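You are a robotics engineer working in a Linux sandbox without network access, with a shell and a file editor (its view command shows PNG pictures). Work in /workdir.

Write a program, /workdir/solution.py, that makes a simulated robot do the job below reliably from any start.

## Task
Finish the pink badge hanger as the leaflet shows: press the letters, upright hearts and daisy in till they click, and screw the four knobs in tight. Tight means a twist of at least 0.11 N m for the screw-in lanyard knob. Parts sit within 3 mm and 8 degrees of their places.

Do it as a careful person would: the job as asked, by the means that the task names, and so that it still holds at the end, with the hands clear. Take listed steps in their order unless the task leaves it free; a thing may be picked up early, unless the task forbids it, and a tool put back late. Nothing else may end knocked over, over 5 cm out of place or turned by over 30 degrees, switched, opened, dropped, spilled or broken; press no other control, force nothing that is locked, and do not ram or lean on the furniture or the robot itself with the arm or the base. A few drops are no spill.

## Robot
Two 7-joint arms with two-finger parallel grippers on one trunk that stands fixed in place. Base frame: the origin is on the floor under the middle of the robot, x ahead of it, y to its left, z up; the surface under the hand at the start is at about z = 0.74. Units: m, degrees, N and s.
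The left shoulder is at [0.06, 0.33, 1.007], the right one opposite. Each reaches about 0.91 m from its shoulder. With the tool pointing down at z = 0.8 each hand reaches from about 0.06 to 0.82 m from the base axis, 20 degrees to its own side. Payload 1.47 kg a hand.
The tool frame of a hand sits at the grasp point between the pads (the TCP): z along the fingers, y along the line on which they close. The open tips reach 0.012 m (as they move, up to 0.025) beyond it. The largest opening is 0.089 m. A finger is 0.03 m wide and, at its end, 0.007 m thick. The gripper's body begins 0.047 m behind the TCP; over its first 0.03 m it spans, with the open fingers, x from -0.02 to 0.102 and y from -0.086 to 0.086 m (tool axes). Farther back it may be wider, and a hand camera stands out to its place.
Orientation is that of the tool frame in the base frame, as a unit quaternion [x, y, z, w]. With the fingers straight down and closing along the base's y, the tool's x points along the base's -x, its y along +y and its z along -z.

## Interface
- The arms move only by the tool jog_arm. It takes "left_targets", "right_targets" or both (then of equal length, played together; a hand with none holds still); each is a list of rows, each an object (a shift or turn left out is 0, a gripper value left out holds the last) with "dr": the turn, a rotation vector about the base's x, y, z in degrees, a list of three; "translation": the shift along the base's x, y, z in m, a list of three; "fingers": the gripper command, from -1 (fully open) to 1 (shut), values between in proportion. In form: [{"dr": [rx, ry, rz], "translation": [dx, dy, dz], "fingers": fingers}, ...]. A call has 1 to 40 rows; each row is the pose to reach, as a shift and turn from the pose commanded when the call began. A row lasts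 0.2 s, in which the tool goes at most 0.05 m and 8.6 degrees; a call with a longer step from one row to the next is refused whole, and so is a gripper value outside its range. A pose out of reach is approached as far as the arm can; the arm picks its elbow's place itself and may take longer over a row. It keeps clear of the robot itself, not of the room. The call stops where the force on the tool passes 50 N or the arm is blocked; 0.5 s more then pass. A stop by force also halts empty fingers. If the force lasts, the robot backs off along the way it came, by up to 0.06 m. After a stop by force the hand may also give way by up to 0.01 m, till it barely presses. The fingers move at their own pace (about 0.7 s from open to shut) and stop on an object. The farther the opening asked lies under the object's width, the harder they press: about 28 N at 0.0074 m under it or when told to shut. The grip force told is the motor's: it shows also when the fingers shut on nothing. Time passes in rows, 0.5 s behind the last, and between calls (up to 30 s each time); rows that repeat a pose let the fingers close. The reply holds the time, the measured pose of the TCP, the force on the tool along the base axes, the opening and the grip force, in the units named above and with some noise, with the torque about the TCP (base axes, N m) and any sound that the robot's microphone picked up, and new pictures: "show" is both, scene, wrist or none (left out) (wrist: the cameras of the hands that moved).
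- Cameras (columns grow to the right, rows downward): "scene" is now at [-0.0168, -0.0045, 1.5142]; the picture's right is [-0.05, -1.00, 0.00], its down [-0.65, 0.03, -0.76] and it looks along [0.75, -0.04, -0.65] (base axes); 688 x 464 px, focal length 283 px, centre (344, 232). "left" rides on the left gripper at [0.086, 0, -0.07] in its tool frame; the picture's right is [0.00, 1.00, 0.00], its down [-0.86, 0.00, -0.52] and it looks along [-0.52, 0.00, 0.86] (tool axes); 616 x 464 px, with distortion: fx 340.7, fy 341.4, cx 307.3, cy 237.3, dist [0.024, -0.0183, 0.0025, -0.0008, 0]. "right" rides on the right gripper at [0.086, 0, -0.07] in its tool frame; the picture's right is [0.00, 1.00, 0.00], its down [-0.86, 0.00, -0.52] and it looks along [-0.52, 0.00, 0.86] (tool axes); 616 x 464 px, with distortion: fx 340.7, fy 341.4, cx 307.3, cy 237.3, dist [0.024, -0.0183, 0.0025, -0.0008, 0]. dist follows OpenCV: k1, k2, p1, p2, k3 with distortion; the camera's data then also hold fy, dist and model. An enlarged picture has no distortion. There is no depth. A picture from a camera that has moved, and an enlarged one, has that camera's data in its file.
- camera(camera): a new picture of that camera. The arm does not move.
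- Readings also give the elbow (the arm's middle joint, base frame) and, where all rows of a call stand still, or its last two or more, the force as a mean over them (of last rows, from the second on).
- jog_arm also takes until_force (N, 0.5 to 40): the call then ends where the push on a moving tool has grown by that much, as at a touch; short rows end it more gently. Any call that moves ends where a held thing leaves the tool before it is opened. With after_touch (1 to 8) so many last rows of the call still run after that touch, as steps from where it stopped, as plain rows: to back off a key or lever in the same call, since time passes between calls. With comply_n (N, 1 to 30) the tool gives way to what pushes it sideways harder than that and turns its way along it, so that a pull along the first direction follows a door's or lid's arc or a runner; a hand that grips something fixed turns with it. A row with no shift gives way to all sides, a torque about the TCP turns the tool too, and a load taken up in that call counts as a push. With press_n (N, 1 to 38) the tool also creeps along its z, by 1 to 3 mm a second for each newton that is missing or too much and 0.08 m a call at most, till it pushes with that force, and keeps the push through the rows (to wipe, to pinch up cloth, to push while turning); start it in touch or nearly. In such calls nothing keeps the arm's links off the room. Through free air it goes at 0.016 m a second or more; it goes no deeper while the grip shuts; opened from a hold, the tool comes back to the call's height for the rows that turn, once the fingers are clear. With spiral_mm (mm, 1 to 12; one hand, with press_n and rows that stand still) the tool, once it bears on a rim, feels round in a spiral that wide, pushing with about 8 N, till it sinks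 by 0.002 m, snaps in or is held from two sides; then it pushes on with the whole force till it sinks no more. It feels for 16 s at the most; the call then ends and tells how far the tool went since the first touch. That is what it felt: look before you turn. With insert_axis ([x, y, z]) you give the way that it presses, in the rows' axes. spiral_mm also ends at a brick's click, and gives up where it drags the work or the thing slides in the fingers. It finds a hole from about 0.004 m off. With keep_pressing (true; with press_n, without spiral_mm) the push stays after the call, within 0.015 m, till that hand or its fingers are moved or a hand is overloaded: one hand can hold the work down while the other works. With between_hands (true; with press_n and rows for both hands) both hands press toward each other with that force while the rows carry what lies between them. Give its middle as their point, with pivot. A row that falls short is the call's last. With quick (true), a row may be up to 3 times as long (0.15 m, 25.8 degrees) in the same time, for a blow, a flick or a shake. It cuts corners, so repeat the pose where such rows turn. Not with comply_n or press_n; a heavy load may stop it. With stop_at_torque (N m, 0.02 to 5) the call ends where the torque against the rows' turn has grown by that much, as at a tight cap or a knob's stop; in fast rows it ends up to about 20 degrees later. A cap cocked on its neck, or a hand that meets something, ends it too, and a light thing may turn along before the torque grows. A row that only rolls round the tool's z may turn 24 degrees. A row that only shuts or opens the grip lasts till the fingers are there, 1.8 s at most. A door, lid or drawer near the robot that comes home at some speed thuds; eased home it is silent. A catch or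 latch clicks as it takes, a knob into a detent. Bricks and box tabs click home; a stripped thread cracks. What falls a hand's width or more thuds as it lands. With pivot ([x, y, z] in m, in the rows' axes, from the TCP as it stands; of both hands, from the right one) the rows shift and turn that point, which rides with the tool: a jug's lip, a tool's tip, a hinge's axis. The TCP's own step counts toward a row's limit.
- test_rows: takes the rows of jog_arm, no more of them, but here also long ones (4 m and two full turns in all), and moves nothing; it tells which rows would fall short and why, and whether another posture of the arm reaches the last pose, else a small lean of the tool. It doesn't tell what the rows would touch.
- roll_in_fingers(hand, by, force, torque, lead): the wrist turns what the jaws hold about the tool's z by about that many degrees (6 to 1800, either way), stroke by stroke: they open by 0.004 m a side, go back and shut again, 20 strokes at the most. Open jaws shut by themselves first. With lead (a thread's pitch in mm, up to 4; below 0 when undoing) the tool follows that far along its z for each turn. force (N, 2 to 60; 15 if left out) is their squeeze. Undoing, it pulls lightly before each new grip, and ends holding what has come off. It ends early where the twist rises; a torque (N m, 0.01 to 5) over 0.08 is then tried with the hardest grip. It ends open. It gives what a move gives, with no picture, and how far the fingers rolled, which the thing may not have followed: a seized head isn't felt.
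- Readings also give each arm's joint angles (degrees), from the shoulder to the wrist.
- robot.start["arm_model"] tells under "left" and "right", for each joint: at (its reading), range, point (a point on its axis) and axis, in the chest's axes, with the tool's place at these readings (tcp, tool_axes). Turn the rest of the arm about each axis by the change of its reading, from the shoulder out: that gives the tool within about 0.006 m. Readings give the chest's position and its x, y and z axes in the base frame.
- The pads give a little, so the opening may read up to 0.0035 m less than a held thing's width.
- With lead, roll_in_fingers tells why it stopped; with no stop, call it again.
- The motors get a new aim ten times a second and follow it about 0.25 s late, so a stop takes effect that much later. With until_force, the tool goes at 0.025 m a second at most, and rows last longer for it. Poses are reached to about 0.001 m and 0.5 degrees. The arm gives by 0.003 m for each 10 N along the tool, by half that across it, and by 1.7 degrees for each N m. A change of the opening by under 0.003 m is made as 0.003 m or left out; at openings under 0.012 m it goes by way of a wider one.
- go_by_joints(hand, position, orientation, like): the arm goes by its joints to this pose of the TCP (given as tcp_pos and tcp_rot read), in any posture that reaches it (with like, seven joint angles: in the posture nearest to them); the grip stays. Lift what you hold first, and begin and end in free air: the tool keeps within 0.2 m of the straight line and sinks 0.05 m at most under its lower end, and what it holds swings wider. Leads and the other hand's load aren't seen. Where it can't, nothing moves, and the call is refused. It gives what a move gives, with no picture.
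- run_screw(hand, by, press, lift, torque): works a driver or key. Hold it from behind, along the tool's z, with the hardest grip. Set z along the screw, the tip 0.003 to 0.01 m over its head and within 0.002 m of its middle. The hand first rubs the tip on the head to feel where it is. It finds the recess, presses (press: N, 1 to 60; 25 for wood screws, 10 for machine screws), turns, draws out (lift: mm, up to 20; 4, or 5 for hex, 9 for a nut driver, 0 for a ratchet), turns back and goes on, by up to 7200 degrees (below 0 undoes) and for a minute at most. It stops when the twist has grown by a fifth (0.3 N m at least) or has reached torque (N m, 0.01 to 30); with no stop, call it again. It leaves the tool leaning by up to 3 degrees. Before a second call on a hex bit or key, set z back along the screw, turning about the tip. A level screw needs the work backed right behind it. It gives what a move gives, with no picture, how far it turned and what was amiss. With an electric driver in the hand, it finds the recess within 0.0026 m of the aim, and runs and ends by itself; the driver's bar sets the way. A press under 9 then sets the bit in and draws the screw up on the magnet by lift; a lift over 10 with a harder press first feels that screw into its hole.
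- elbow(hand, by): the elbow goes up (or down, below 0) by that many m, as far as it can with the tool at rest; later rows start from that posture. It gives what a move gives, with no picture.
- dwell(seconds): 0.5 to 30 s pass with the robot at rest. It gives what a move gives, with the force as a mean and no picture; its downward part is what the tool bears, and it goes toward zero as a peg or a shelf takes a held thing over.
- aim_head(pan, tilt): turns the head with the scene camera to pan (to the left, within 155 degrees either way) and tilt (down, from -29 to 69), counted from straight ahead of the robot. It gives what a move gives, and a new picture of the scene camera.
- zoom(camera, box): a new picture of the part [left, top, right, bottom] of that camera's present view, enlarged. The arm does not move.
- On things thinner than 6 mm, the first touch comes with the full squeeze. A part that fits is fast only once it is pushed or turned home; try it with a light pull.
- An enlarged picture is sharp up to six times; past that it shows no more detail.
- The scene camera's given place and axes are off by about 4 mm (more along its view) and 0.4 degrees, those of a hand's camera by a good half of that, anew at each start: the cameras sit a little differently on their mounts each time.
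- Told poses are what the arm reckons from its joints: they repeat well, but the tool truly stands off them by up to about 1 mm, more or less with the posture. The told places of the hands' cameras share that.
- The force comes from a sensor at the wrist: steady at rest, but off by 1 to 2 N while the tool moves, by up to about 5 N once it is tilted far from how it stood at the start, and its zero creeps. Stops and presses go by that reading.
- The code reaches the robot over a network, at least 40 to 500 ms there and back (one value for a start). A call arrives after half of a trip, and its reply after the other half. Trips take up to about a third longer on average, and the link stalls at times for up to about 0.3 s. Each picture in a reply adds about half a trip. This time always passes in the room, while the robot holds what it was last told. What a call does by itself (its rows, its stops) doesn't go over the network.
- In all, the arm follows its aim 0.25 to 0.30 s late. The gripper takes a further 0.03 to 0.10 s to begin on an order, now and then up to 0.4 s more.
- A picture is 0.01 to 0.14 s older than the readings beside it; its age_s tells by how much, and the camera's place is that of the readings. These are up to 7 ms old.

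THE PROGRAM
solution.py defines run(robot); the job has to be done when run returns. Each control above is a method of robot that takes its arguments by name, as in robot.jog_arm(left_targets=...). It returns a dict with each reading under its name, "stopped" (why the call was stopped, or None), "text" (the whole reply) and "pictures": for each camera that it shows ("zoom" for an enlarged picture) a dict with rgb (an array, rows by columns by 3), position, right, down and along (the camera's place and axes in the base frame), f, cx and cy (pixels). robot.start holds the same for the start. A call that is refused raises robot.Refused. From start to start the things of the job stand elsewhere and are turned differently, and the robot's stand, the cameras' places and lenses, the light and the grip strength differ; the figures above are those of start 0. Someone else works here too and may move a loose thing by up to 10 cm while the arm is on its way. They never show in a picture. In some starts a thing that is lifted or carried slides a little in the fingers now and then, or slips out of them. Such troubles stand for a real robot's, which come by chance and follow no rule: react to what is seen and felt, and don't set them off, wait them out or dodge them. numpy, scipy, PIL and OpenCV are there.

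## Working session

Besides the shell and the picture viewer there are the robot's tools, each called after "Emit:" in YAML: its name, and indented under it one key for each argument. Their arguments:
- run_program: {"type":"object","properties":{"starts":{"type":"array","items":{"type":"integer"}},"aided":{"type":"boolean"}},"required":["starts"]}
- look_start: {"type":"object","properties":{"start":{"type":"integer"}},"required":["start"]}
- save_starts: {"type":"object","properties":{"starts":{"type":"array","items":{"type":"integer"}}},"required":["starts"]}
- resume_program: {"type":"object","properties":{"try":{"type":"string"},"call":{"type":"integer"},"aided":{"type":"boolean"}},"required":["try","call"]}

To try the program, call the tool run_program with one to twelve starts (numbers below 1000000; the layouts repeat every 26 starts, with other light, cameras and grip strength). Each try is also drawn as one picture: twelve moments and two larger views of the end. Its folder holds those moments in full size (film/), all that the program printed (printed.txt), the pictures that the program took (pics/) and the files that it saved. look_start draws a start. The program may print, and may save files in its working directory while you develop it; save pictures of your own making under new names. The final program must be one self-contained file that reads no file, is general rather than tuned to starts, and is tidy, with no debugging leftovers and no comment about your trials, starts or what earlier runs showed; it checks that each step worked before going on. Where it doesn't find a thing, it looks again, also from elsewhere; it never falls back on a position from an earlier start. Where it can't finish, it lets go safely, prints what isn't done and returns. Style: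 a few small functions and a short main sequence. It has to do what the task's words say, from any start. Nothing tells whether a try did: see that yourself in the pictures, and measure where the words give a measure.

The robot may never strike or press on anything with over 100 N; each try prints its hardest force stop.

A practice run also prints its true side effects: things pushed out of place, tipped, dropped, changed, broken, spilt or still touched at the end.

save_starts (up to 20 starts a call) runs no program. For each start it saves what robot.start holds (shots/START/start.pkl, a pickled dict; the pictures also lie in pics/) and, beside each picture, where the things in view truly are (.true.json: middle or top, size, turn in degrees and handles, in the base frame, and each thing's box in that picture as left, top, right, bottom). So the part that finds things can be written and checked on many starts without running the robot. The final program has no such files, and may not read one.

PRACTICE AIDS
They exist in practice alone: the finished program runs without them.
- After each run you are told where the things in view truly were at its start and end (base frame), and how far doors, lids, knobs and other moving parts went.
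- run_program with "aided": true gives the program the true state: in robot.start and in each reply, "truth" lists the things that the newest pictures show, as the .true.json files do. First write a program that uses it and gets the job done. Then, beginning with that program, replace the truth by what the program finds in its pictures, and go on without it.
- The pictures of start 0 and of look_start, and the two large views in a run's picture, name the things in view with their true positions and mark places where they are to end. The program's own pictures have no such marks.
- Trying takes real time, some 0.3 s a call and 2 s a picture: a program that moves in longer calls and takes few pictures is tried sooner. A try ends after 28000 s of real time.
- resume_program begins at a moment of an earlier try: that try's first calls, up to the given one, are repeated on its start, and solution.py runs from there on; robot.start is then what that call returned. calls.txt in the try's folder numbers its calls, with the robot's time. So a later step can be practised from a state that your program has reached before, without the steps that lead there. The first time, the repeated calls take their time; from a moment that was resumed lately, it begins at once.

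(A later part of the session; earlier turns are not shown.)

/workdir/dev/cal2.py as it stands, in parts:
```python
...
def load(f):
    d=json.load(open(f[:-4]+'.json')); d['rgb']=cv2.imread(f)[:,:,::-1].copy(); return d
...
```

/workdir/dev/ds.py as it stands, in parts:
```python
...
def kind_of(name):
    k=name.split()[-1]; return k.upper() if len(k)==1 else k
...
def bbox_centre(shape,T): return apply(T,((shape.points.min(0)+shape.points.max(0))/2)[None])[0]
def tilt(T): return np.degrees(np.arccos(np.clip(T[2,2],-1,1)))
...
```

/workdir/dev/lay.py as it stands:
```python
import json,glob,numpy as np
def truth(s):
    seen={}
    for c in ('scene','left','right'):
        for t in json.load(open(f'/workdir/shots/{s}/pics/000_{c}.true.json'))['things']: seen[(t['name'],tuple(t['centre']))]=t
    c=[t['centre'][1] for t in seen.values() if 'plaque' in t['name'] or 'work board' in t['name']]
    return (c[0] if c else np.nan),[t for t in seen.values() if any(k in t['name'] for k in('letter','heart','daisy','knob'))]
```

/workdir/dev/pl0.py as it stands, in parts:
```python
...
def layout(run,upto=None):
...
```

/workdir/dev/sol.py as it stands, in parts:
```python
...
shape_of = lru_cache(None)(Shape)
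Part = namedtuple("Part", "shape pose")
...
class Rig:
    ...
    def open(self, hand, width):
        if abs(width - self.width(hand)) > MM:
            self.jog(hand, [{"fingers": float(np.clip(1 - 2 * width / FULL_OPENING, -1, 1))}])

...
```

Emit:
run_program:
  starts: [28,30,32,33,35,38,41,42,43,44,45,47]

```text
start 28: the program ran to its end; ended at 209 s after 150 calls; force stops 0; side effects: none; picture: runs/014_start28/film.png
truly, at the start (base frame, m): pegged letter b middle [0.44, 0.127, 0.753], turned -109.0 degrees; pegged letter a middle [0.741, -0.497, 0.759], turned 39.0 degrees; pegged letter d middle [0.428, -0.145, 0.752], turned -97.0 degrees; pegged letter g middle [0.46, 0.229, 0.76], turned 47.0 degrees; pegged letter e middle [0.767, 0.222, 0.754], turned -59.0 degrees; pegged letter s middle [0.456, -0.461, 0.756], turned -105.0 degrees; wooden heart middle [0.45, -0.002, 0.759], turned -97.0 degrees; wooden heart middle [0.784, -0.378, 0.753], turned -95.0 degrees; wooden daisy middle [0.749, -0.137, 0.76], turned 158.0 degrees; screw-in lanyard knob middle [0.688, 0.028, 0.76], turned 112.0 degrees; screw-in lanyard knob middle [0.372, -0.045, 0.751], turned 115.0 degrees; screw-in lanyard knob middle [0.708, -0.352, 0.76], turned -94.0 degrees; screw-in lanyard knob middle [0.731, -0.077, 0.76], turned -104.0 degrees; drilled pink plaque middle [0.557, -0.125, 0.759], turned -90.0 degrees; badge hanger work board middle [0.602, -0.125, 0.75], turned -90.0 degrees; fabric paint middle [0.474, 0.64, 0.831], turned -90.0 degrees
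truly, at the end (base frame, m): pegged letter b middle [0.44, 0.127, 0.753], turned -109.0 degrees; pegged letter d middle [0.428, -0.145, 0.752], turned -97.0 degrees; pegged letter g middle [0.46, 0.229, 0.76], turned 47.0 degrees; pegged letter e middle [0.767, 0.222, 0.754], turned -59.0 degrees; pegged letter s middle [0.456, -0.461, 0.756], turned -105.0 degrees; wooden heart middle [0.45, -0.002, 0.759], turned -97.0 degrees; screw-in lanyard knob middle [0.688, 0.028, 0.76], turned 112.0 degrees; screw-in lanyard knob middle [0.372, -0.045, 0.751], turned 115.0 degrees; drilled pink plaque middle [0.557, -0.125, 0.759], turned -90.0 degrees; badge hanger work board middle [0.602, -0.125, 0.75], turned -90.0 degrees; fabric paint middle [0.474, 0.64, 0.831], turned -90.0 degrees; folded painted t-shirt middle [0.502, 0.645, 0.771], turned -89.0 degrees; folded painted t-shirt middle [0.494, 0.637, 0.75], turned -91.0 degrees
13

start 30: the program ran to its end; ended at 202 s after 148 calls; force stops 0; side effects: none; picture: runs/014_start30/film.png
truly, at the start (base frame, m): pegged letter b middle [0.479, 0.337, 0.753], turned 170.0 degrees; pegged letter a middle [0.702, -0.282, 0.758], turned 30.0 degrees; pegged letter d middle [0.46, -0.401, 0.757], turned 113.0 degrees; pegged letter g middle [0.47, 0.215, 0.76], turned -140.0 degrees; pegged letter e middle [0.43, 0.126, 0.753], turned 128.0 degrees; pegged letter s middle [0.476, -0.487, 0.755], turned -161.0 degrees; wooden heart middle [0.785, 0.181, 0.753], turned -146.0 degrees; wooden heart middle [0.686, -0.507, 0.751], turned -53.0 degrees; wooden daisy middle [0.669, -0.057, 0.759], turned -164.0 degrees; screw-in lanyard knob middle [0.684, 0.142, 0.76], turned 85.0 degrees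; screw-in lanyard knob middle [0.665, 0.037, 0.76], turned -46.0 degrees; screw-in lanyard knob middle [0.672, -0.117, 0.76], turned -166.0 degrees; screw-in lanyard knob middle [0.77, -0.359, 0.755], turned 18.0 degrees; drilled pink plaque middle [0.557, -0.075, 0.759], turned -90.0 degrees; badge hanger work board middle [0.602, -0.075, 0.75], turned -90.0 degrees
truly, at the end (base frame, m): pegged letter b middle [0.479, 0.337, 0.753], turned 170.0 degrees; pegged letter a middle [0.702, -0.282, 0.758], turned 30.0 degrees; pegged letter g middle [0.47, 0.215, 0.76], turned -140.0 degrees; pegged letter e middle [0.43, 0.126, 0.753], turned 128.0 degrees; pegged letter s middle [0.476, -0.487, 0.755], turned -161.0 degrees; wooden heart middle [0.785, 0.181, 0.753], turned -146.0 degrees; wooden daisy middle [0.669, -0.057, 0.759], turned -164.0 degrees; screw-in lanyard knob middle [0.684, 0.142, 0.76], turned 85.0 degrees; screw-in lanyard knob middle [0.665, 0.037, 0.76], turned -46.0 degrees; screw-in lanyard knob middle [0.672, -0.117, 0.76], turned -166.0 degrees; badge hanger work board middle [0.602, -0.075, 0.75], turned -90.0 degrees; drilled pink plaque middle [0.557, -0.075, 0.759], turned -90.0 degrees; badge hanger leaflet middle [0.88, -0.075, 0.873], turned -90.0 degrees; folded painted t-shirt middle [0.502, 0.695, 0.771], turned -89.0 degrees; folded painted t-shirt middle [0.494, 0.687, 0.75], turned -91.0 degrees
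13

start 32: the program ran to its end; ended at 244 s after 157 calls; force stops 0; side effects: none; picture: runs/014_start32/film.png
truly, at the start (base frame, m): pegged letter b middle [0.68, 0.284, 0.756], turned -78.0 degrees; pegged letter a middle [0.449, -0.428, 0.758], turned 38.0 degrees; pegged letter d middle [0.61, -0.412, 0.763], turned 0.0 degrees; pegged letter g middle [0.766, 0.152, 0.755], turned -91.0 degrees; pegged letter e middle [0.768, 0.247, 0.754], turned 70.0 degrees; wooden heart middle [0.47, 0.179, 0.759], turned 106.0 degrees; wooden heart middle [0.686, -0.323, 0.759], turned 109.0 degrees; wooden daisy middle [0.692, 0.162, 0.763], turned -90.0 degrees; screw-in lanyard knob middle [0.748, -0.337, 0.76], turned -59.0 degrees; screw-in lanyard knob middle [0.708, 0.091, 0.76], turned -148.0 degrees; screw-in lanyard knob middle [0.725, 0.017, 0.76], turned 57.0 degrees; screw-in lanyard knob middle [0.431, -0.201, 0.755], turned -134.0 degrees; drilled pink plaque middle [0.557, -0.125, 0.759], turned -90.0 degrees; badge hanger work board middle [0.602, -0.125, 0.75], turned -90.0 degrees
truly, at the end (base frame, m): pegged letter b middle [0.68, 0.284, 0.756], turned -78.0 degrees; pegged letter a middle [0.449, -0.428, 0.758], turned 38.0 degrees; pegged letter d middle [0.61, -0.412, 0.763], turned 0.0 degrees; pegged letter g middle [0.766, 0.152, 0.755], turned -91.0 degrees; pegged letter e middle [0.768, 0.247, 0.754], turned 70.0 degrees; pegged letter s middle [0.749, -0.42, 0.756], turned 107.0 degrees; wooden heart middle [0.47, 0.179, 0.759], turned 106.0 degrees; wooden heart middle [0.686, -0.323, 0.759], turned 109.0 degrees; wooden daisy middle [0.692, 0.162, 0.763], turned -90.0 degrees; screw-in lanyard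 knob middle [0.748, -0.337, 0.76], turned -59.0 degrees; screw-in lanyard knob middle [0.708, 0.091, 0.76], turned -148.0 degrees; screw-in lanyard knob middle [0.725, 0.017, 0.76], turned 57.0 degrees; screw-in lanyard knob middle [0.431, -0.201, 0.755], turned -134.0 degrees; fabric paint middle [0.474, 0.64, 0.831], turned -90.0 degrees; drilled pink plaque middle [0.557, -0.125, 0.759], turned -90.0 degrees; badge hanger work board middle [0.602, -0.125, 0.75], turned -90.0 degrees
13

start 33: the program ran to its end; ended at 229 s after 156 calls; force stops 0; side effects: none; picture: runs/014_start33/film.png
truly, at the start (base frame, m): pegged letter b middle [0.749, 0.141, 0.757], turned -59.0 degrees; pegged letter a middle [0.452, -0.555, 0.758], turned 148.0 degrees; pegged letter d middle [0.711, -0.361, 0.762], turned 51.0 degrees; pegged letter g middle [0.695, -0.047, 0.76], turned 70.0 degrees; pegged letter e middle [0.496, 0.191, 0.755], turned -2.0 degrees; pegged letter s middle [0.741, -0.634, 0.754], turned -32.0 degrees; wooden heart middle [0.598, 0.187, 0.75], turned 55.0 degrees; wooden heart middle [0.754, -0.559, 0.759], turned 70.0 degrees; wooden daisy middle [0.681, 0.016, 0.759], turned 9.0 degrees; screw-in lanyard knob middle [0.431, 0.056, 0.755], turned -147.0 degrees; screw-in lanyard knob middle [0.367, -0.087, 0.751], turned -24.0 degrees; screw-in lanyard knob middle [0.356, -0.358, 0.751], turned 150.0 degrees; screw-in lanyard knob middle [0.668, -0.259, 0.76], turned 5.0 degrees; drilled pink plaque middle [0.557, -0.225, 0.759], turned -90.0 degrees; badge hanger work board middle [0.602, -0.225, 0.75], turned -90.0 degrees
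truly, at the end (base frame, m): pegged letter b middle [0.749, 0.141, 0.757], turned -59.0 degrees; pegged letter g middle [0.695, -0.047, 0.76], turned 70.0 degrees; pegged letter e middle [0.496, 0.191, 0.755], turned -2.0 degrees; wooden heart middle [0.598, 0.187, 0.75], turned 55.0 degrees; wooden heart middle [0.754, -0.559, 0.759], turned 70.0 degrees; wooden daisy middle [0.681, 0.016, 0.759], turned 9.0 degrees; screw-in lanyard knob middle [0.431, 0.056, 0.755], turned -147.0 degrees; screw-in lanyard knob middle [0.367, -0.087, 0.751], turned -24.0 degrees; screw-in lanyard knob middle [0.356, -0.358, 0.751], turned 150.0 degrees; screw-in lanyard knob middle [0.668, -0.259, 0.76], turned 5.0 degrees; fabric paint middle [0.474, 0.54, 0.831], turned -90.0 degrees; drilled pink plaque middle [0.557, -0.225, 0.759], turned -90.0 degrees; folded painted t-shirt middle [0.502, 0.545, 0.771], turned -89.0 degrees; badge hanger work board middle [0.602, -0.225, 0.75], turned -90.0 degrees; folded painted t-shirt middle [0.494, 0.537, 0.75], turned -91.0 degrees
13

start 35: the program ran to its end; ended at 181 s after 145 calls; force stops 0; side effects: none; picture: runs/014_start35/film.png
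truly, at the start (base frame, m): pegged letter b middle [0.745, 0.154, 0.761], turned -100.0 degrees; pegged letter a middle [0.737, -0.602, 0.758], turned 156.0 degrees; pegged letter d middle [0.437, -0.416, 0.752], turned -124.0 degrees; pegged letter g middle [0.455, 0.035, 0.756], turned -89.0 degrees; pegged letter e middle [0.734, 0.04, 0.762], turned -107.0 degrees; pegged letter s middle [0.549, -0.663, 0.751], turned 46.0 degrees; wooden heart middle [0.571, 0.182, 0.751], turned -156.0 degrees; wooden heart middle [0.672, -0.466, 0.758], turned 154.0 degrees; wooden daisy middle [0.499, 0.186, 0.751], turned 4.0 degrees; screw-in lanyard knob middle [0.676, 0.008, 0.76], turned -92.0 degrees; screw-in lanyard knob middle [0.659, -0.257, 0.76], turned 176.0 degrees; screw-in lanyard knob middle [0.7, -0.456, 0.76], turned 143.0 degrees; screw-in lanyard knob middle [0.341, -0.175, 0.751], turned -170.0 degrees; drilled pink plaque middle [0.557, -0.225, 0.759], turned -90.0 degrees; badge hanger work board middle [0.602, -0.225, 0.75], turned -90.0 degrees; fabric paint middle [0.474, 0.54, 0.831], turned -90.0 degrees
truly, at the end (base frame, m): pegged letter b middle [0.745, 0.154, 0.761], turned -100.0 degrees; pegged letter a middle [0.737, -0.602, 0.758], turned 156.0 degrees; pegged letter d middle [0.437, -0.416, 0.752], turned -124.0 degrees; pegged letter g middle [0.455, 0.035, 0.756], turned -89.0 degrees; pegged letter e middle [0.734, 0.04, 0.762], turned -107.0 degrees; pegged letter s middle [0.549, -0.663, 0.751], turned 46.0 degrees; wooden heart middle [0.571, 0.182, 0.751], turned -156.0 degrees; wooden heart middle [0.672, -0.466, 0.758], turned 154.0 degrees; wooden daisy middle [0.499, 0.186, 0.751], turned 4.0 degrees; screw-in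 lanyard knob middle [0.676, 0.008, 0.76], turned -92.0 degrees; screw-in lanyard knob middle [0.659, -0.257, 0.76], turned 176.0 degrees; screw-in lanyard knob middle [0.7, -0.456, 0.76], turned 143.0 degrees; screw-in lanyard knob middle [0.341, -0.175, 0.751], turned -170.0 degrees; fabric paint middle [0.474, 0.54, 0.831], turned -90.0 degrees; folded painted t-shirt middle [0.502, 0.545, 0.771], turned -89.0 degrees; folded painted t-shirt middle [0.494, 0.537, 0.75], turned -91.0 degrees
12

start 38: the program ran to its end; ended at 256 s after 156 calls; force stops 0; side effects: none; picture: runs/014_start38/film.png
truly, at the start (base frame, m): pegged letter b middle [0.481, 0.059, 0.762], turned -20.0 degrees; pegged letter a middle [0.527, -0.512, 0.763], turned 180.0 degrees; pegged letter d middle [0.734, -0.426, 0.757], turned 153.0 degrees; pegged letter g middle [0.737, -0.015, 0.76], turned -24.0 degrees; pegged letter e middle [0.567, 0.138, 0.763], turned -90.0 degrees; pegged letter s middle [0.442, -0.372, 0.755], turned 96.0 degrees; wooden heart middle [0.752, 0.056, 0.759], turned 132.0 degrees; wooden heart middle [0.726, -0.368, 0.759], turned 150.0 degrees; wooden daisy middle [0.63, 0.188, 0.751], turned 6.0 degrees; screw-in lanyard knob middle [0.751, 0.182, 0.755], turned 25.0 degrees; screw-in lanyard knob middle [0.735, -0.117, 0.76], turned 95.0 degrees; screw-in lanyard knob middle [0.662, -0.148, 0.76], turned 150.0 degrees; screw-in lanyard knob middle [0.671, -0.098, 0.76], turned 166.0 degrees; fabric paint middle [0.474, 0.54, 0.831], turned -90.0 degrees; folded painted t-shirt middle [0.502, 0.545, 0.771], turned -89.0 degrees; folded painted t-shirt middle [0.494, 0.537, 0.75], turned -91.0 degrees
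truly, at the end (base frame, m): pegged letter b middle [0.481, 0.059, 0.762], turned -20.0 degrees; pegged letter a middle [0.527, -0.512, 0.763], turned 180.0 degrees; pegged letter d middle [0.734, -0.426, 0.757], turned 153.0 degrees; pegged letter g middle [0.737, -0.015, 0.76], turned -24.0 degrees; pegged letter e middle [0.567, 0.138, 0.763], turned -90.0 degrees; pegged letter s middle [0.442, -0.372, 0.755], turned 96.0 degrees; wooden heart middle [0.752, 0.056, 0.759], turned 132.0 degrees; wooden heart middle [0.726, -0.368, 0.759], turned 150.0 degrees; wooden daisy middle [0.63, 0.188, 0.751], turned 6.0 degrees; screw-in lanyard knob middle [0.751, 0.182, 0.755], turned 25.0 degrees; screw-in lanyard knob middle [0.735, -0.117, 0.76], turned 95.0 degrees; screw-in lanyard knob middle [0.662, -0.148, 0.76], turned 150.0 degrees; screw-in lanyard knob middle [0.671, -0.098, 0.76], turned 166.0 degrees; fabric paint middle [0.474, 0.54, 0.831], turned -90.0 degrees; drilled pink plaque middle [0.557, -0.225, 0.759], turned -90.0 degrees; folded painted t-shirt middle [0.502, 0.545, 0.771], turned -89.0 degrees
13

start 41: the program ran to its end; ended at 400 s after 231 calls; force stops 0; side effects: none; picture: runs/014_start41/film.png
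truly, at the start (base frame, m): pegged letter b middle [0.57, 0.236, 0.753], turned 88.0 degrees; pegged letter a middle [0.514, -0.594, 0.766], turned -9.0 degrees; pegged letter d middle [0.433, -0.426, 0.752], turned 138.0 degrees; pegged letter g middle [0.434, 0.006, 0.757], turned 5.0 degrees; pegged letter e middle [0.726, -0.007, 0.757], turned 179.0 degrees; pegged letter s middle [0.754, -0.523, 0.755], turned -55.0 degrees; wooden heart middle [0.415, 0.143, 0.749], turned -97.0 degrees; wooden heart middle [0.414, -0.391, 0.751], turned -94.0 degrees; wooden daisy middle [0.713, 0.072, 0.759], turned 48.0 degrees; screw-in lanyard knob middle [0.433, -0.072, 0.755], turned -132.0 degrees; screw-in lanyard knob middle [0.739, 0.176, 0.76], turned 132.0 degrees; screw-in lanyard knob middle [0.743, -0.151, 0.76], turned 10.0 degrees; screw-in lanyard knob middle [0.702, -0.395, 0.76], turned 34.0 degrees; drilled pink plaque middle [0.557, -0.175, 0.759], turned -90.0 degrees; badge hanger work board middle [0.602, -0.175, 0.75], turned -90.0 degrees
truly, at the end (base frame, m): pegged letter b middle [0.57, 0.236, 0.753], turned 88.0 degrees; pegged letter a middle [0.514, -0.594, 0.766], turned -9.0 degrees; pegged letter d middle [0.433, -0.426, 0.752], turned 138.0 degrees; pegged letter g middle [0.434, 0.006, 0.757], turned 5.0 degrees; pegged letter e middle [0.726, -0.007, 0.757], turned 179.0 degrees; pegged letter s middle [0.754, -0.523, 0.755], turned -55.0 degrees; wooden heart middle [0.415, 0.143, 0.749], turned -97.0 degrees; wooden heart middle [0.414, -0.391, 0.751], turned -94.0 degrees; wooden daisy middle [0.713, 0.072, 0.759], turned 48.0 degrees; screw-in lanyard knob middle [0.433, -0.072, 0.755], turned -132.0 degrees; screw-in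 lanyard knob middle [0.739, 0.176, 0.76], turned 132.0 degrees; screw-in lanyard knob middle [0.743, -0.151, 0.76], turned 10.0 degrees; screw-in lanyard knob middle [0.702, -0.395, 0.76], turned 34.0 degrees; fabric paint middle [0.474, 0.59, 0.831], turned -90.0 degrees; folded painted t-shirt middle [0.502, 0.595, 0.771], turned -89.0 degrees; folded painted t-shirt middle [0.494, 0.587, 0.75], turned -91.0 degrees
12

start 42: the program ran to its end; ended at 190 s after 146 calls; force stops 0; side effects: none; picture: runs/014_start42/film.png
truly, at the start (base frame, m): pegged letter b middle [0.612, 0.213, 0.763], turned -90.0 degrees; pegged letter a middle [0.705, -0.317, 0.759], turned 7.0 degrees; pegged letter d middle [0.61, -0.362, 0.763], turned 0.0 degrees; pegged letter g middle [0.445, 0.252, 0.756], turned 100.0 degrees; pegged letter e middle [0.727, 0.154, 0.761], turned 169.0 degrees; pegged letter s middle [0.445, -0.309, 0.755], turned 69.0 degrees; wooden heart middle [0.717, 0.086, 0.759], turned 137.0 degrees; wooden heart middle [0.477, -0.403, 0.759], turned -78.0 degrees; wooden daisy middle [0.606, 0.333, 0.75], turned -29.0 degrees; screw-in lanyard knob middle [0.666, 0.014, 0.76], turned 152.0 degrees; screw-in lanyard knob middle [0.733, -0.241, 0.76], turned -23.0 degrees; screw-in lanyard knob middle [0.672, -0.079, 0.76], turned -82.0 degrees; screw-in lanyard knob middle [0.812, -0.397, 0.751], turned 136.0 degrees; drilled pink plaque middle [0.557, -0.075, 0.759], turned -90.0 degrees; badge hanger work board middle [0.602, -0.075, 0.75], turned -90.0 degrees
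truly, at the end (base frame, m): pegged letter b middle [0.612, 0.213, 0.763], turned -90.0 degrees; pegged letter a middle [0.705, -0.317, 0.759], turned 7.0 degrees; pegged letter d middle [0.61, -0.362, 0.763], turned 0.0 degrees; pegged letter g middle [0.445, 0.252, 0.756], turned 100.0 degrees; pegged letter e middle [0.727, 0.154, 0.761], turned 169.0 degrees; pegged letter s middle [0.445, -0.309, 0.755], turned 69.0 degrees; wooden heart middle [0.717, 0.086, 0.759], turned 137.0 degrees; wooden heart middle [0.477, -0.403, 0.759], turned -78.0 degrees; wooden daisy middle [0.606, 0.333, 0.75], turned -29.0 degrees; screw-in lanyard knob middle [0.666, 0.014, 0.76], turned 152.0 degrees; screw-in lanyard knob middle [0.733, -0.241, 0.76], turned -23.0 degrees; screw-in lanyard knob middle [0.672, -0.079, 0.76], turned -82.0 degrees; screw-in lanyard knob middle [0.812, -0.397, 0.751], turned 136.0 degrees; drilled pink plaque middle [0.557, -0.075, 0.759], turned -90.0 degrees; folded painted t-shirt middle [0.502, 0.695, 0.771], turned -89.0 degrees; badge hanger work board middle [0.602, -0.075, 0.75], turned -90.0 degrees
13

start 43: the program ran to its end; ended at 212 s after 163 calls; force stops 0; side effects: none; picture: runs/014_start43/film.png
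truly, at the start (base frame, m): pegged letter b middle [0.711, 0.378, 0.758], turned -169.0 degrees; pegged letter a middle [0.644, -0.425, 0.76], turned -24.0 degrees; pegged letter d middle [0.492, -0.418, 0.762], turned 78.0 degrees; pegged letter g middle [0.722, 0.183, 0.76], turned 62.0 degrees; pegged letter e middle [0.451, 0.27, 0.757], turned -104.0 degrees; pegged letter s middle [0.754, -0.292, 0.76], turned -169.0 degrees; wooden heart middle [0.795, 0.247, 0.751], turned -119.0 degrees; wooden heart middle [0.7, -0.193, 0.759], turned 70.0 degrees; wooden daisy middle [0.443, 0.135, 0.76], turned 20.0 degrees; screw-in lanyard knob middle [0.67, -0.118, 0.76], turned 43.0 degrees; screw-in lanyard knob middle [0.73, -0.149, 0.76], turned 10.0 degrees; screw-in lanyard knob middle [0.718, 0.113, 0.76], turned 74.0 degrees; screw-in lanyard knob middle [0.464, -0.298, 0.76], turned 76.0 degrees; drilled pink plaque middle [0.557, -0.025, 0.759], turned -90.0 degrees
truly, at the end (base frame, m): pegged letter b middle [0.711, 0.378, 0.758], turned -169.0 degrees; pegged letter a middle [0.644, -0.425, 0.76], turned -24.0 degrees; pegged letter d middle [0.492, -0.418, 0.762], turned 78.0 degrees; pegged letter g middle [0.722, 0.183, 0.76], turned 62.0 degrees; pegged letter e middle [0.451, 0.27, 0.757], turned -104.0 degrees; pegged letter s middle [0.754, -0.292, 0.76], turned -169.0 degrees; wooden heart middle [0.795, 0.247, 0.751], turned -119.0 degrees; wooden heart middle [0.7, -0.193, 0.759], turned 70.0 degrees; wooden daisy middle [0.443, 0.135, 0.76], turned 20.0 degrees; screw-in lanyard knob middle [0.67, -0.118, 0.76], turned 43.0 degrees; screw-in lanyard knob middle [0.73, -0.149, 0.76], turned 10.0 degrees; screw-in lanyard knob middle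 [0.718, 0.113, 0.76], turned 74.0 degrees; screw-in lanyard knob middle [0.464, -0.298, 0.76], turned 76.0 degrees; badge hanger leaflet middle [0.88, -0.025, 0.873], turned -90.0 degrees; badge hanger work board middle [0.602, -0.025, 0.75], turned -90.0 degrees; drilled pink plaque middle [0.557, -0.025, 0.759], turned -90.0 degrees
12

start 44: the program ran to its end; ended at 209 s after 154 calls; force stops 0; side effects: none; picture: runs/014_start44/film.png
truly, at the start (base frame, m): pegged letter b middle [0.435, 0.14, 0.753], turned -95.0 degrees; pegged letter a middle [0.527, -0.412, 0.763], turned 180.0 degrees; pegged letter d middle [0.764, -0.424, 0.753], turned 83.0 degrees; pegged letter g middle [0.739, 0.09, 0.76], turned -86.0 degrees; pegged letter e middle [0.567, 0.238, 0.763], turned -90.0 degrees; pegged letter s middle [0.449, -0.455, 0.755], turned -65.0 degrees; wooden heart middle [0.751, 0.233, 0.759], turned 121.0 degrees; wooden heart middle [0.754, -0.584, 0.751], turned 175.0 degrees; wooden daisy middle [0.46, 0.217, 0.76], turned 35.0 degrees; screw-in lanyard knob middle [0.555, 0.392, 0.751], turned -32.0 degrees; screw-in lanyard knob middle [0.425, -0.208, 0.751], turned -175.0 degrees; screw-in lanyard knob middle [0.688, -0.305, 0.76], turned -43.0 degrees; screw-in lanyard knob middle [0.743, -0.106, 0.761], turned -103.0 degrees; drilled pink plaque middle [0.557, -0.125, 0.759], turned -90.0 degrees; badge hanger work board middle [0.602, -0.125, 0.75], turned -90.0 degrees; folded painted t-shirt middle [0.502, 0.645, 0.771], turned -89.0 degrees
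truly, at the end (base frame, m): pegged letter b middle [0.435, 0.14, 0.753], turned -95.0 degrees; pegged letter a middle [0.527, -0.412, 0.763], turned 180.0 degrees; pegged letter d middle [0.764, -0.424, 0.753], turned 83.0 degrees; pegged letter g middle [0.739, 0.09, 0.76], turned -86.0 degrees; pegged letter e middle [0.567, 0.238, 0.763], turned -90.0 degrees; pegged letter s middle [0.449, -0.455, 0.755], turned -65.0 degrees; wooden heart middle [0.751, 0.233, 0.759], turned 121.0 degrees; wooden heart middle [0.754, -0.584, 0.751], turned 175.0 degrees; wooden daisy middle [0.46, 0.217, 0.76], turned 35.0 degrees; screw-in lanyard knob middle [0.555, 0.392, 0.751], turned -32.0 degrees; screw-in lanyard knob middle [0.425, -0.208, 0.751], turned -175.0 degrees; screw-in lanyard knob middle [0.688, -0.305, 0.76], turned -43.0 degrees; screw-in lanyard knob middle [0.743, -0.106, 0.761], turned -103.0 degrees; fabric paint middle [0.474, 0.64, 0.831], turned -90.0 degrees; folded painted t-shirt middle [0.502, 0.645, 0.771], turned -89.0 degrees; folded painted t-shirt middle [0.494, 0.637, 0.75], turned -91.0 degrees
13

start 45: the program ran to its end; ended at 201 s after 146 calls; force stops 0; side effects: none; picture: runs/014_start45/film.png
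truly, at the start (base frame, m): pegged letter b middle [0.721, 0.202, 0.757], turned -103.0 degrees; pegged letter a middle [0.469, -0.32, 0.758], turned 92.0 degrees; pegged letter d middle [0.61, -0.312, 0.763], turned 0.0 degrees; pegged letter g middle [0.698, 0.133, 0.76], turned -97.0 degrees; pegged letter e middle [0.442, 0.294, 0.753], turned 177.0 degrees; pegged letter s middle [0.467, -0.393, 0.759], turned 22.0 degrees; wooden heart middle [0.595, 0.405, 0.753], turned -9.0 degrees; wooden heart middle [0.671, -0.227, 0.759], turned 137.0 degrees; wooden daisy middle [0.771, 0.285, 0.75], turned 84.0 degrees; screw-in lanyard knob middle [0.66, 0.057, 0.76], turned 180.0 degrees; screw-in lanyard knob middle [0.756, -0.297, 0.756], turned -49.0 degrees; screw-in lanyard knob middle [0.448, -0.084, 0.76], turned -124.0 degrees; screw-in lanyard knob middle [0.662, -0.145, 0.76], turned -53.0 degrees; drilled pink plaque middle [0.557, -0.025, 0.759], turned -90.0 degrees; badge hanger work board middle [0.602, -0.025, 0.75], turned -90.0 degrees
truly, at the end (base frame, m): pegged letter b middle [0.721, 0.202, 0.757], turned -103.0 degrees; pegged letter a middle [0.469, -0.32, 0.758], turned 92.0 degrees; pegged letter d middle [0.61, -0.312, 0.763], turned 0.0 degrees; pegged letter g middle [0.698, 0.133, 0.76], turned -97.0 degrees; pegged letter e middle [0.442, 0.294, 0.753], turned 177.0 degrees; pegged letter s middle [0.467, -0.393, 0.759], turned 22.0 degrees; wooden heart middle [0.595, 0.405, 0.753], turned -9.0 degrees; wooden heart middle [0.671, -0.227, 0.759], turned 137.0 degrees; wooden daisy middle [0.771, 0.285, 0.75], turned 84.0 degrees; screw-in lanyard knob middle [0.66, 0.057, 0.76], turned 180.0 degrees; screw-in lanyard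 knob middle [0.756, -0.297, 0.756], turned -49.0 degrees; screw-in lanyard knob middle [0.448, -0.084, 0.76], turned -124.0 degrees; screw-in lanyard knob middle [0.662, -0.145, 0.76], turned -53.0 degrees; badge hanger work board middle [0.602, -0.025, 0.75], turned -90.0 degrees; drilled pink plaque middle [0.557, -0.025, 0.759], turned -90.0 degrees; badge hanger leaflet middle [0.884, 0.027, 0.873], turned -89.0 degrees
13

start 47: the program ran to its end; ended at 203 s after 151 calls; force stops 0; side effects: none; picture: runs/014_start47/film.png
truly, at the start (base frame, m): pegged letter b middle [0.483, 0.252, 0.762], turned -2.0 degrees; pegged letter a middle [0.442, -0.443, 0.755], turned -41.0 degrees; pegged letter d middle [0.748, -0.501, 0.756], turned 145.0 degrees; pegged letter g middle [0.746, 0.18, 0.761], turned 115.0 degrees; pegged letter e middle [0.438, 0.101, 0.751], turned 43.0 degrees; pegged letter s middle [0.529, -0.538, 0.751], turned -86.0 degrees; wooden heart middle [0.673, 0.037, 0.759], turned 177.0 degrees; wooden heart middle [0.679, -0.362, 0.758], turned -168.0 degrees; wooden daisy middle [0.73, 0.247, 0.759], turned 12.0 degrees; screw-in lanyard knob middle [0.75, 0.016, 0.76], turned -52.0 degrees; screw-in lanyard knob middle [0.663, -0.095, 0.76], turned -61.0 degrees; screw-in lanyard knob middle [0.456, 0.029, 0.76], turned -11.0 degrees; screw-in lanyard knob middle [0.742, -0.287, 0.76], turned 35.0 degrees; drilled pink plaque middle [0.557, -0.125, 0.759], turned -90.0 degrees; badge hanger work board middle [0.602, -0.125, 0.75], turned -90.0 degrees
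truly, at the end (base frame, m): pegged letter b middle [0.483, 0.252, 0.762], turned -2.0 degrees; pegged letter a middle [0.442, -0.443, 0.755], turned -41.0 degrees; pegged letter d middle [0.748, -0.501, 0.756], turned 145.0 degrees; pegged letter g middle [0.746, 0.18, 0.761], turned 115.0 degrees; pegged letter e middle [0.438, 0.101, 0.751], turned 43.0 degrees; pegged letter s middle [0.529, -0.538, 0.751], turned -86.0 degrees; wooden heart middle [0.673, 0.037, 0.759], turned 177.0 degrees; wooden heart middle [0.679, -0.362, 0.758], turned -168.0 degrees; wooden daisy middle [0.73, 0.247, 0.759], turned 12.0 degrees; screw-in lanyard knob middle [0.75, 0.016, 0.76], turned -52.0 degrees; screw-in lanyard knob middle [0.663, -0.095, 0.76], turned -61.0 degrees; screw-in lanyard knob middle [0.456, 0.029, 0.76], turned -11.0 degrees; screw-in lanyard knob middle [0.742, -0.287, 0.76], turned 35.0 degrees; fabric paint middle [0.474, 0.64, 0.831], turned -90.0 degrees; folded painted t-shirt middle [0.502, 0.645, 0.771], turned -89.0 degrees; folded painted t-shirt middle [0.494, 0.637, 0.75], turned -91.0 degrees
13
```

```bash
cd /workdir
cd dev; cat > cmp.py <<'E'
import sys,glob,pickle
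from ds import *
from lay import truth
for d in sorted(glob.glob('/workdir/runs/%s_start*'%sys.argv[1])):
    s=int(d.split('start')[1]); L=pickle.load(open(d+'/layout.pickle','rb')); c,T=truth(s%26)
    P=[Part(shape_of(k),M) for k,M in L['loose']]; out=[]
    for t in T:
        p=min(P,key=lambda p:norm(bbox_centre(*p)-t['centre']))
        e=norm(bbox_centre(*p)-t['centre'])
        if e>0.005 or p.shape.kind!=kind_of(t['name']) or abs(tilt(p.pose)-t['tilt'])>6 and abs(180-tilt(p.pose)-t['tilt'])>6 : out.append('%s %s tilt %d: got %s err %.0f tilt %d'%(kind_of(t['name']),t['centre'],t['tilt'],p.shape.kind,e*1000,tilt(p.pose)))
    print(s,len(P),out)
E
python cmp.py 014; cd ..; for s in 35 41 43; do grep -E "inspect|found|MISS|survey" runs/014_start$s/log.txt | cut -c1-130 | grep -vE "share 0\.[6-9].*k[0-9]+$" | tail -22; echo; done; grep -h refused runs/014*/log.txt | cut -c1-330 | head -5
```

```text
28 13 []
30 13 []
32 13 []
33 13 []
35 12 ['heart [0.672, -0.466, 0.758] tilt 90: got knob err 31 tilt 83']
38 13 []
41 12 ['heart [0.415, 0.143, 0.749] tilt 90: got G err 139 tilt 44']
42 13 []
43 12 ['heart [0.795, 0.247, 0.751] tilt 180: got G err 99 tilt 0']
44 13 []
45 13 []
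47 13 []
[20 38s] inspect heart left [0.56 0.18 0.76] k003 [-0.78  0.3   1.05]
[26 47s] inspect daisy left [0.49 0.18 0.76] k006 [-0.55  0.92  1.32]
[34 62s] inspect letter left [0.75 0.16 0.76] k009 [-0.78  0.3   0.46]
[40 78s] inspect letter left [0.74 0.04 0.76] k012 [-0.51  0.79]
[46 90s] inspect letter left [0.43 0.03 0.76] k015 [-0.63]
[52 102s] inspect knob left [0.67 0.01 0.76] k018 [-0.63  0.54  0.84]
[58 112s] inspect knob left [ 0.67 -0.24  0.76] k021 [-0.47 -0.21  0.01]
[66 122s] inspect letter left [ 0.42 -0.41  0.76] k024 [-0.77  1.24]
[74 137s] inspect knob right [ 0.72 -0.45  0.76] k027 [-0.65  0.18  0.36]
[80 146s] inspect letter right [ 0.75 -0.6   0.76] k030 [-0.66  0.41  1.1 ]
[86 157s] inspect letter right [ 0.55 -0.66  0.76] k033 [-0.6   1.07]
[92 168s] inspect knob right [ 0.34 -0.16  0.76] k036 [-0.47]
[96 176s] surveyed ['heart', 'daisy', 'B', 'E', 'G', 'knob', 'knob', 'D', 'knob', 'A', 'S', 'knob']
[96 176s] MISSING ['heart']
[98 181s] surveyed ['heart', 'daisy', 'B', 'E', 'G', 'knob', 'knob', 'D', 'knob', 'A', 'S', 'knob']

[114 291s] inspect heart right [ 0.74 -0.56  0.76] k045 [-0.07]
[116 295s]   found heart merit -3.42 rival 0 share 0.57 [ 751.76 -566.25  759.16] tilt 85.11 k046
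[118 299s]   found heart merit -15.69 rival 0 share 0.36 [ 751.51 -566.59  756.65] tilt 87.29 k047
[120 305s]   found heart merit -15.52 rival 0 share 0.34 [ 751.36 -564.75  741.36] tilt 73.41 k048
[122 310s]   found heart merit 0.44 rival 0 share 0.57 [ 754.3  -556.77  759.04] tilt 87.40 k049
[124 316s]   found heart merit -16.32 rival 0 share 0.35 [ 752.4  -562.74  750.56] tilt 45.93 k050
[126 320s]   found heart merit -12.11 rival 0 share 0.38 [ 752.86 -557.88  752.15] tilt 67.89 k051
[126 320s] surveyed ['B', 'daisy', 'G', 'E', 'knob', 'knob', 'heart', 'knob', 'D', 'S', 'A', 'knob']
[126 320s] MISSING ['heart']
[130 332s] inspect heart left [0.41 0.14 0.76] k054 [-0.77  1.27]
[134 340s] inspect heart left [0.74 0.21 0.76] k056 [1.   1.02]
[136 344s]   found heart merit -7.89 rival 0 share 0.42 [748.69 215.21 769.04] tilt 87.56 k057
[138 348s]   found heart merit -15.34 rival 0 share 0.37 [753.3  206.12 762.5 ] tilt 89.77 k058
[140 353s]   found heart merit -22.88 rival 0 share 0.32 [754.38 204.69 759.23] tilt 86.90 k059
[144 363s] inspect heart right [ 0.74 -0.56  0.76] k060 [-0.08]
[146 367s]   found heart merit -3.95 rival 0 share 0.43 [ 745.32 -565.62  757.31] tilt 86.77 k061
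[148 372s]   found heart merit -15.83 rival 0 share 0.42 [ 744.24 -566.5   756.95] tilt 86.61 k062
[150 377s]   found heart merit -19.13 rival 0 share 0.31 [ 753.46 -564.01  754.97] tilt 80.18 k063
[152 382s]   found heart merit -4.74 rival 0 share 0.45 [ 752.08 -563.34  765.2 ] tilt 96.64 k064
[156 392s]   found heart merit -14.69 rival 0 share 0.38 [ 745.36 -565.92  746.48] tilt 87.04 k065
[158 399s]   found heart merit -11.57 rival 0 share 0.33 [ 752.08 -564.13  742.46] tilt 9.01 k066
[158 399s] surveyed ['B', 'daisy', 'G', 'E', 'knob', 'knob', 'heart', 'knob', 'D', 'S', 'A', 'knob']

[21 42s] inspect letter left [0.71 0.38 0.76] k003 [-0.83]
[27 54s] inspect letter left [0.43 0.27 0.76] k006 [-0.7   0.72]
[33 70s] inspect heart left [0.78 0.25 0.76] k009 [-0.67  1.02  1.26]
[37 75s] inspect letter left [0.73 0.18 0.76] k011 [-0.56  1.26]
[43 86s] inspect daisy left [0.44 0.13 0.76] k014 [-0.91  0.93  0.96]
[49 99s] inspect knob left [0.74 0.1  0.76] k017 [-0.7   0.25  0.74]
[55 108s] inspect knob left [ 0.67 -0.13  0.76] k020 [-0.61 -0.14  0.08]
[61 118s] inspect knob left [ 0.73 -0.16  0.76] k023 [-0.81  0.46  0.66]
[65 123s] inspect heart left [ 0.7  -0.19  0.76] k025 [-0.84  0.34  0.59]
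[73 136s] inspect letter right [ 0.76 -0.3   0.76] k028 [-0.6   0.23  0.7 ]
[79 150s] inspect knob right [ 0.46 -0.31  0.76] k031 [-0.92  0.28  0.67]
[85 163s] inspect letter right [ 0.49 -0.42  0.76] k034 [-0.81  0.43]
[89 170s]   found D merit 67.99 rival 53.27 share 0.59 [ 491.98 -417.2   766.11] tilt 8.81 k036
[91 175s] inspect letter right [ 0.64 -0.44  0.76] k037 [-0.8  1.5]
[97 189s] inspect knob right [ 0.85 -0.24  0.76] k040 [-0.49  0.06  0.15]
[99 192s] inspect knob right [ 0.76 -0.26  0.76] k041 [-0.21  0.08  0.62]
[103 201s] surveyed ['B', 'E', 'G', 'daisy', 'knob', 'knob', 'heart', 'S', 'knob', 'D', 'A', 'knob']
[103 201s] MISSING ['heart']
[107 209s] inspect heart left [0.78 0.25 0.76] k046 [-0.64  0.6   0.95]
[109 211s] surveyed ['B', 'E', 'G', 'daisy', 'knob', 'knob', 'heart', 'S', 'knob', 'D', 'A', 'knob']
```

```bash
cd /workdir; grep -A3 "inspect heart left .0.41" runs/014_start41/log.txt | cut -c1-150;  grep -A2 "inspect heart left .0.78" runs/014_start43/log.txt | cut -c1-150; grep -E "^#(3[3-8]) " runs/014_start43/trace.txt | cut -c1-300; grep -E "^#(13[0-4]) " runs/014_start41/trace.txt | cut -c1-300;  grep -A1 "inspect knob right . 0.85" runs/014_start43/log.txt | cut -c1-150
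```

```text
[26 68s] inspect heart left [0.41 0.14 0.76] k006 [-0.78  0.98]
[28 71s]   found heart merit 42.75 rival 41.95 share 0.98 [410.8  142.28 739.33] tilt 90.05 k007
[30 76s] inspect daisy left [0.72 0.07 0.76] k008 [-1.29  0.56  0.74]
[32 80s]   found daisy merit 70.67 rival 62.78 share 0.81 [712.77  68.98 762.52] tilt 32.93 k009
--
[130 332s] inspect heart left [0.41 0.14 0.76] k054 [-0.77  1.27]
[132 335s]   found heart merit 40.31 rival 39.11 share 0.97 [410.27 142.3  740.21] tilt 90.17 k055
[134 340s] inspect heart left [0.74 0.21 0.76] k056 [1.   1.02]
[136 344s]   found heart merit -7.89 rival 0 share 0.42 [748.69 215.21 769.04] tilt 87.56 k057
[33 70s] inspect heart left [0.78 0.25 0.76] k009 [-0.67  1.02  1.26]
[35 72s]   found heart merit 89.20 rival 47.66 share 0.96 [794.11 245.56 745.98] tilt 178.68 k010
[37 75s] inspect letter left [0.73 0.18 0.76] k011 [-0.56  1.26]
--
[107 209s] inspect heart left [0.78 0.25 0.76] k046 [-0.64  0.6   0.95]
[109 211s]   found heart merit 84.99 rival 47.28 share 0.95 [794.38 245.92 746.05] tilt 178.52 k047
[109 211s] surveyed ['B', 'E', 'G', 'daisy', 'knob', 'knob', 'heart', 'S', 'knob', 'D', 'A', 'knob']
#33 dwell right {'seconds': 0.5} t=70.0 p [ 329.9 -386.3  999.8] F [0.1, 0.1, -0.5] M [-0.01, 0.03, 0.0] w 0.0887 stop None
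#34 go_by_joints left {} t=71.2 p [759.1 265.6 864.8] F [0.6, 0.1, 0.2] M [-0.03, 0.04, -0.05] w 0.0887 stop None
#35 dwell right {'seconds': 0.5} t=72.3 p [ 329.9 -386.3  999.8] F [0.3, 0.1, -0.4] M [0.0, 0.04, 0.0] w 0.0887 stop None
#36 go_by_joints left {} t=74.3 p [709.4 215.9 864.8] F [0.8, 0.3, -0.1] M [-0.04, 0.05, -0.07] w 0.0887 stop None
#37 dwell right {'seconds': 0.5} t=75.4 p [ 329.9 -386.3  999.8] F [0.2, 0.0, -0.3] M [0.0, 0.04, 0.0] w 0.0887 stop None
#38 go_by_joints left {} t=76.6 p [699.7 212.5 864.1] F [0.8, 0.1, 0.2] M [0.02, 0.06, -0.06] w 0.0887 stop None
#130 dwell right {'seconds': 0.5} t=331.6 p [ 329.8 -535.4 1000.3] F [0.7, -0.2, 0.0] M [0.0, 0.11, 0.01] w 0.0888 stop None
#131 go_by_joints left {} t=333.6 p [379.6 121.  864.2] F [-1.3, 0.2, 0.0] M [-0.03, -0.16, -0.08] w 0.0888 stop None
#132 dwell right {'seconds': 0.5} t=335.1 p [ 329.9 -535.3 1000.3] F [0.6, -0.2, 0.0] M [0.01, 0.1, 0.01] w 0.0888 stop None
#133 go_by_joints left {} t=338.9 p [712.4 190.7 864.5] F [-0.7, 0.2, 0.2] M [-0.05, -0.09, -0.06] w 0.0888 stop None
#134 dwell right {'seconds': 0.5} t=340.5 p [ 329.9 -535.1 1000.4] F [0.5, -0.4, 0.1] M [0.03, 0.08, 0.01] w 0.0888 stop None
[97 189s] inspect knob right [ 0.85 -0.24  0.76] k040 [-0.49  0.06  0.15]
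[99 192s] inspect knob right [ 0.76 -0.26  0.76] k041 [-0.21  0.08  0.62]
```

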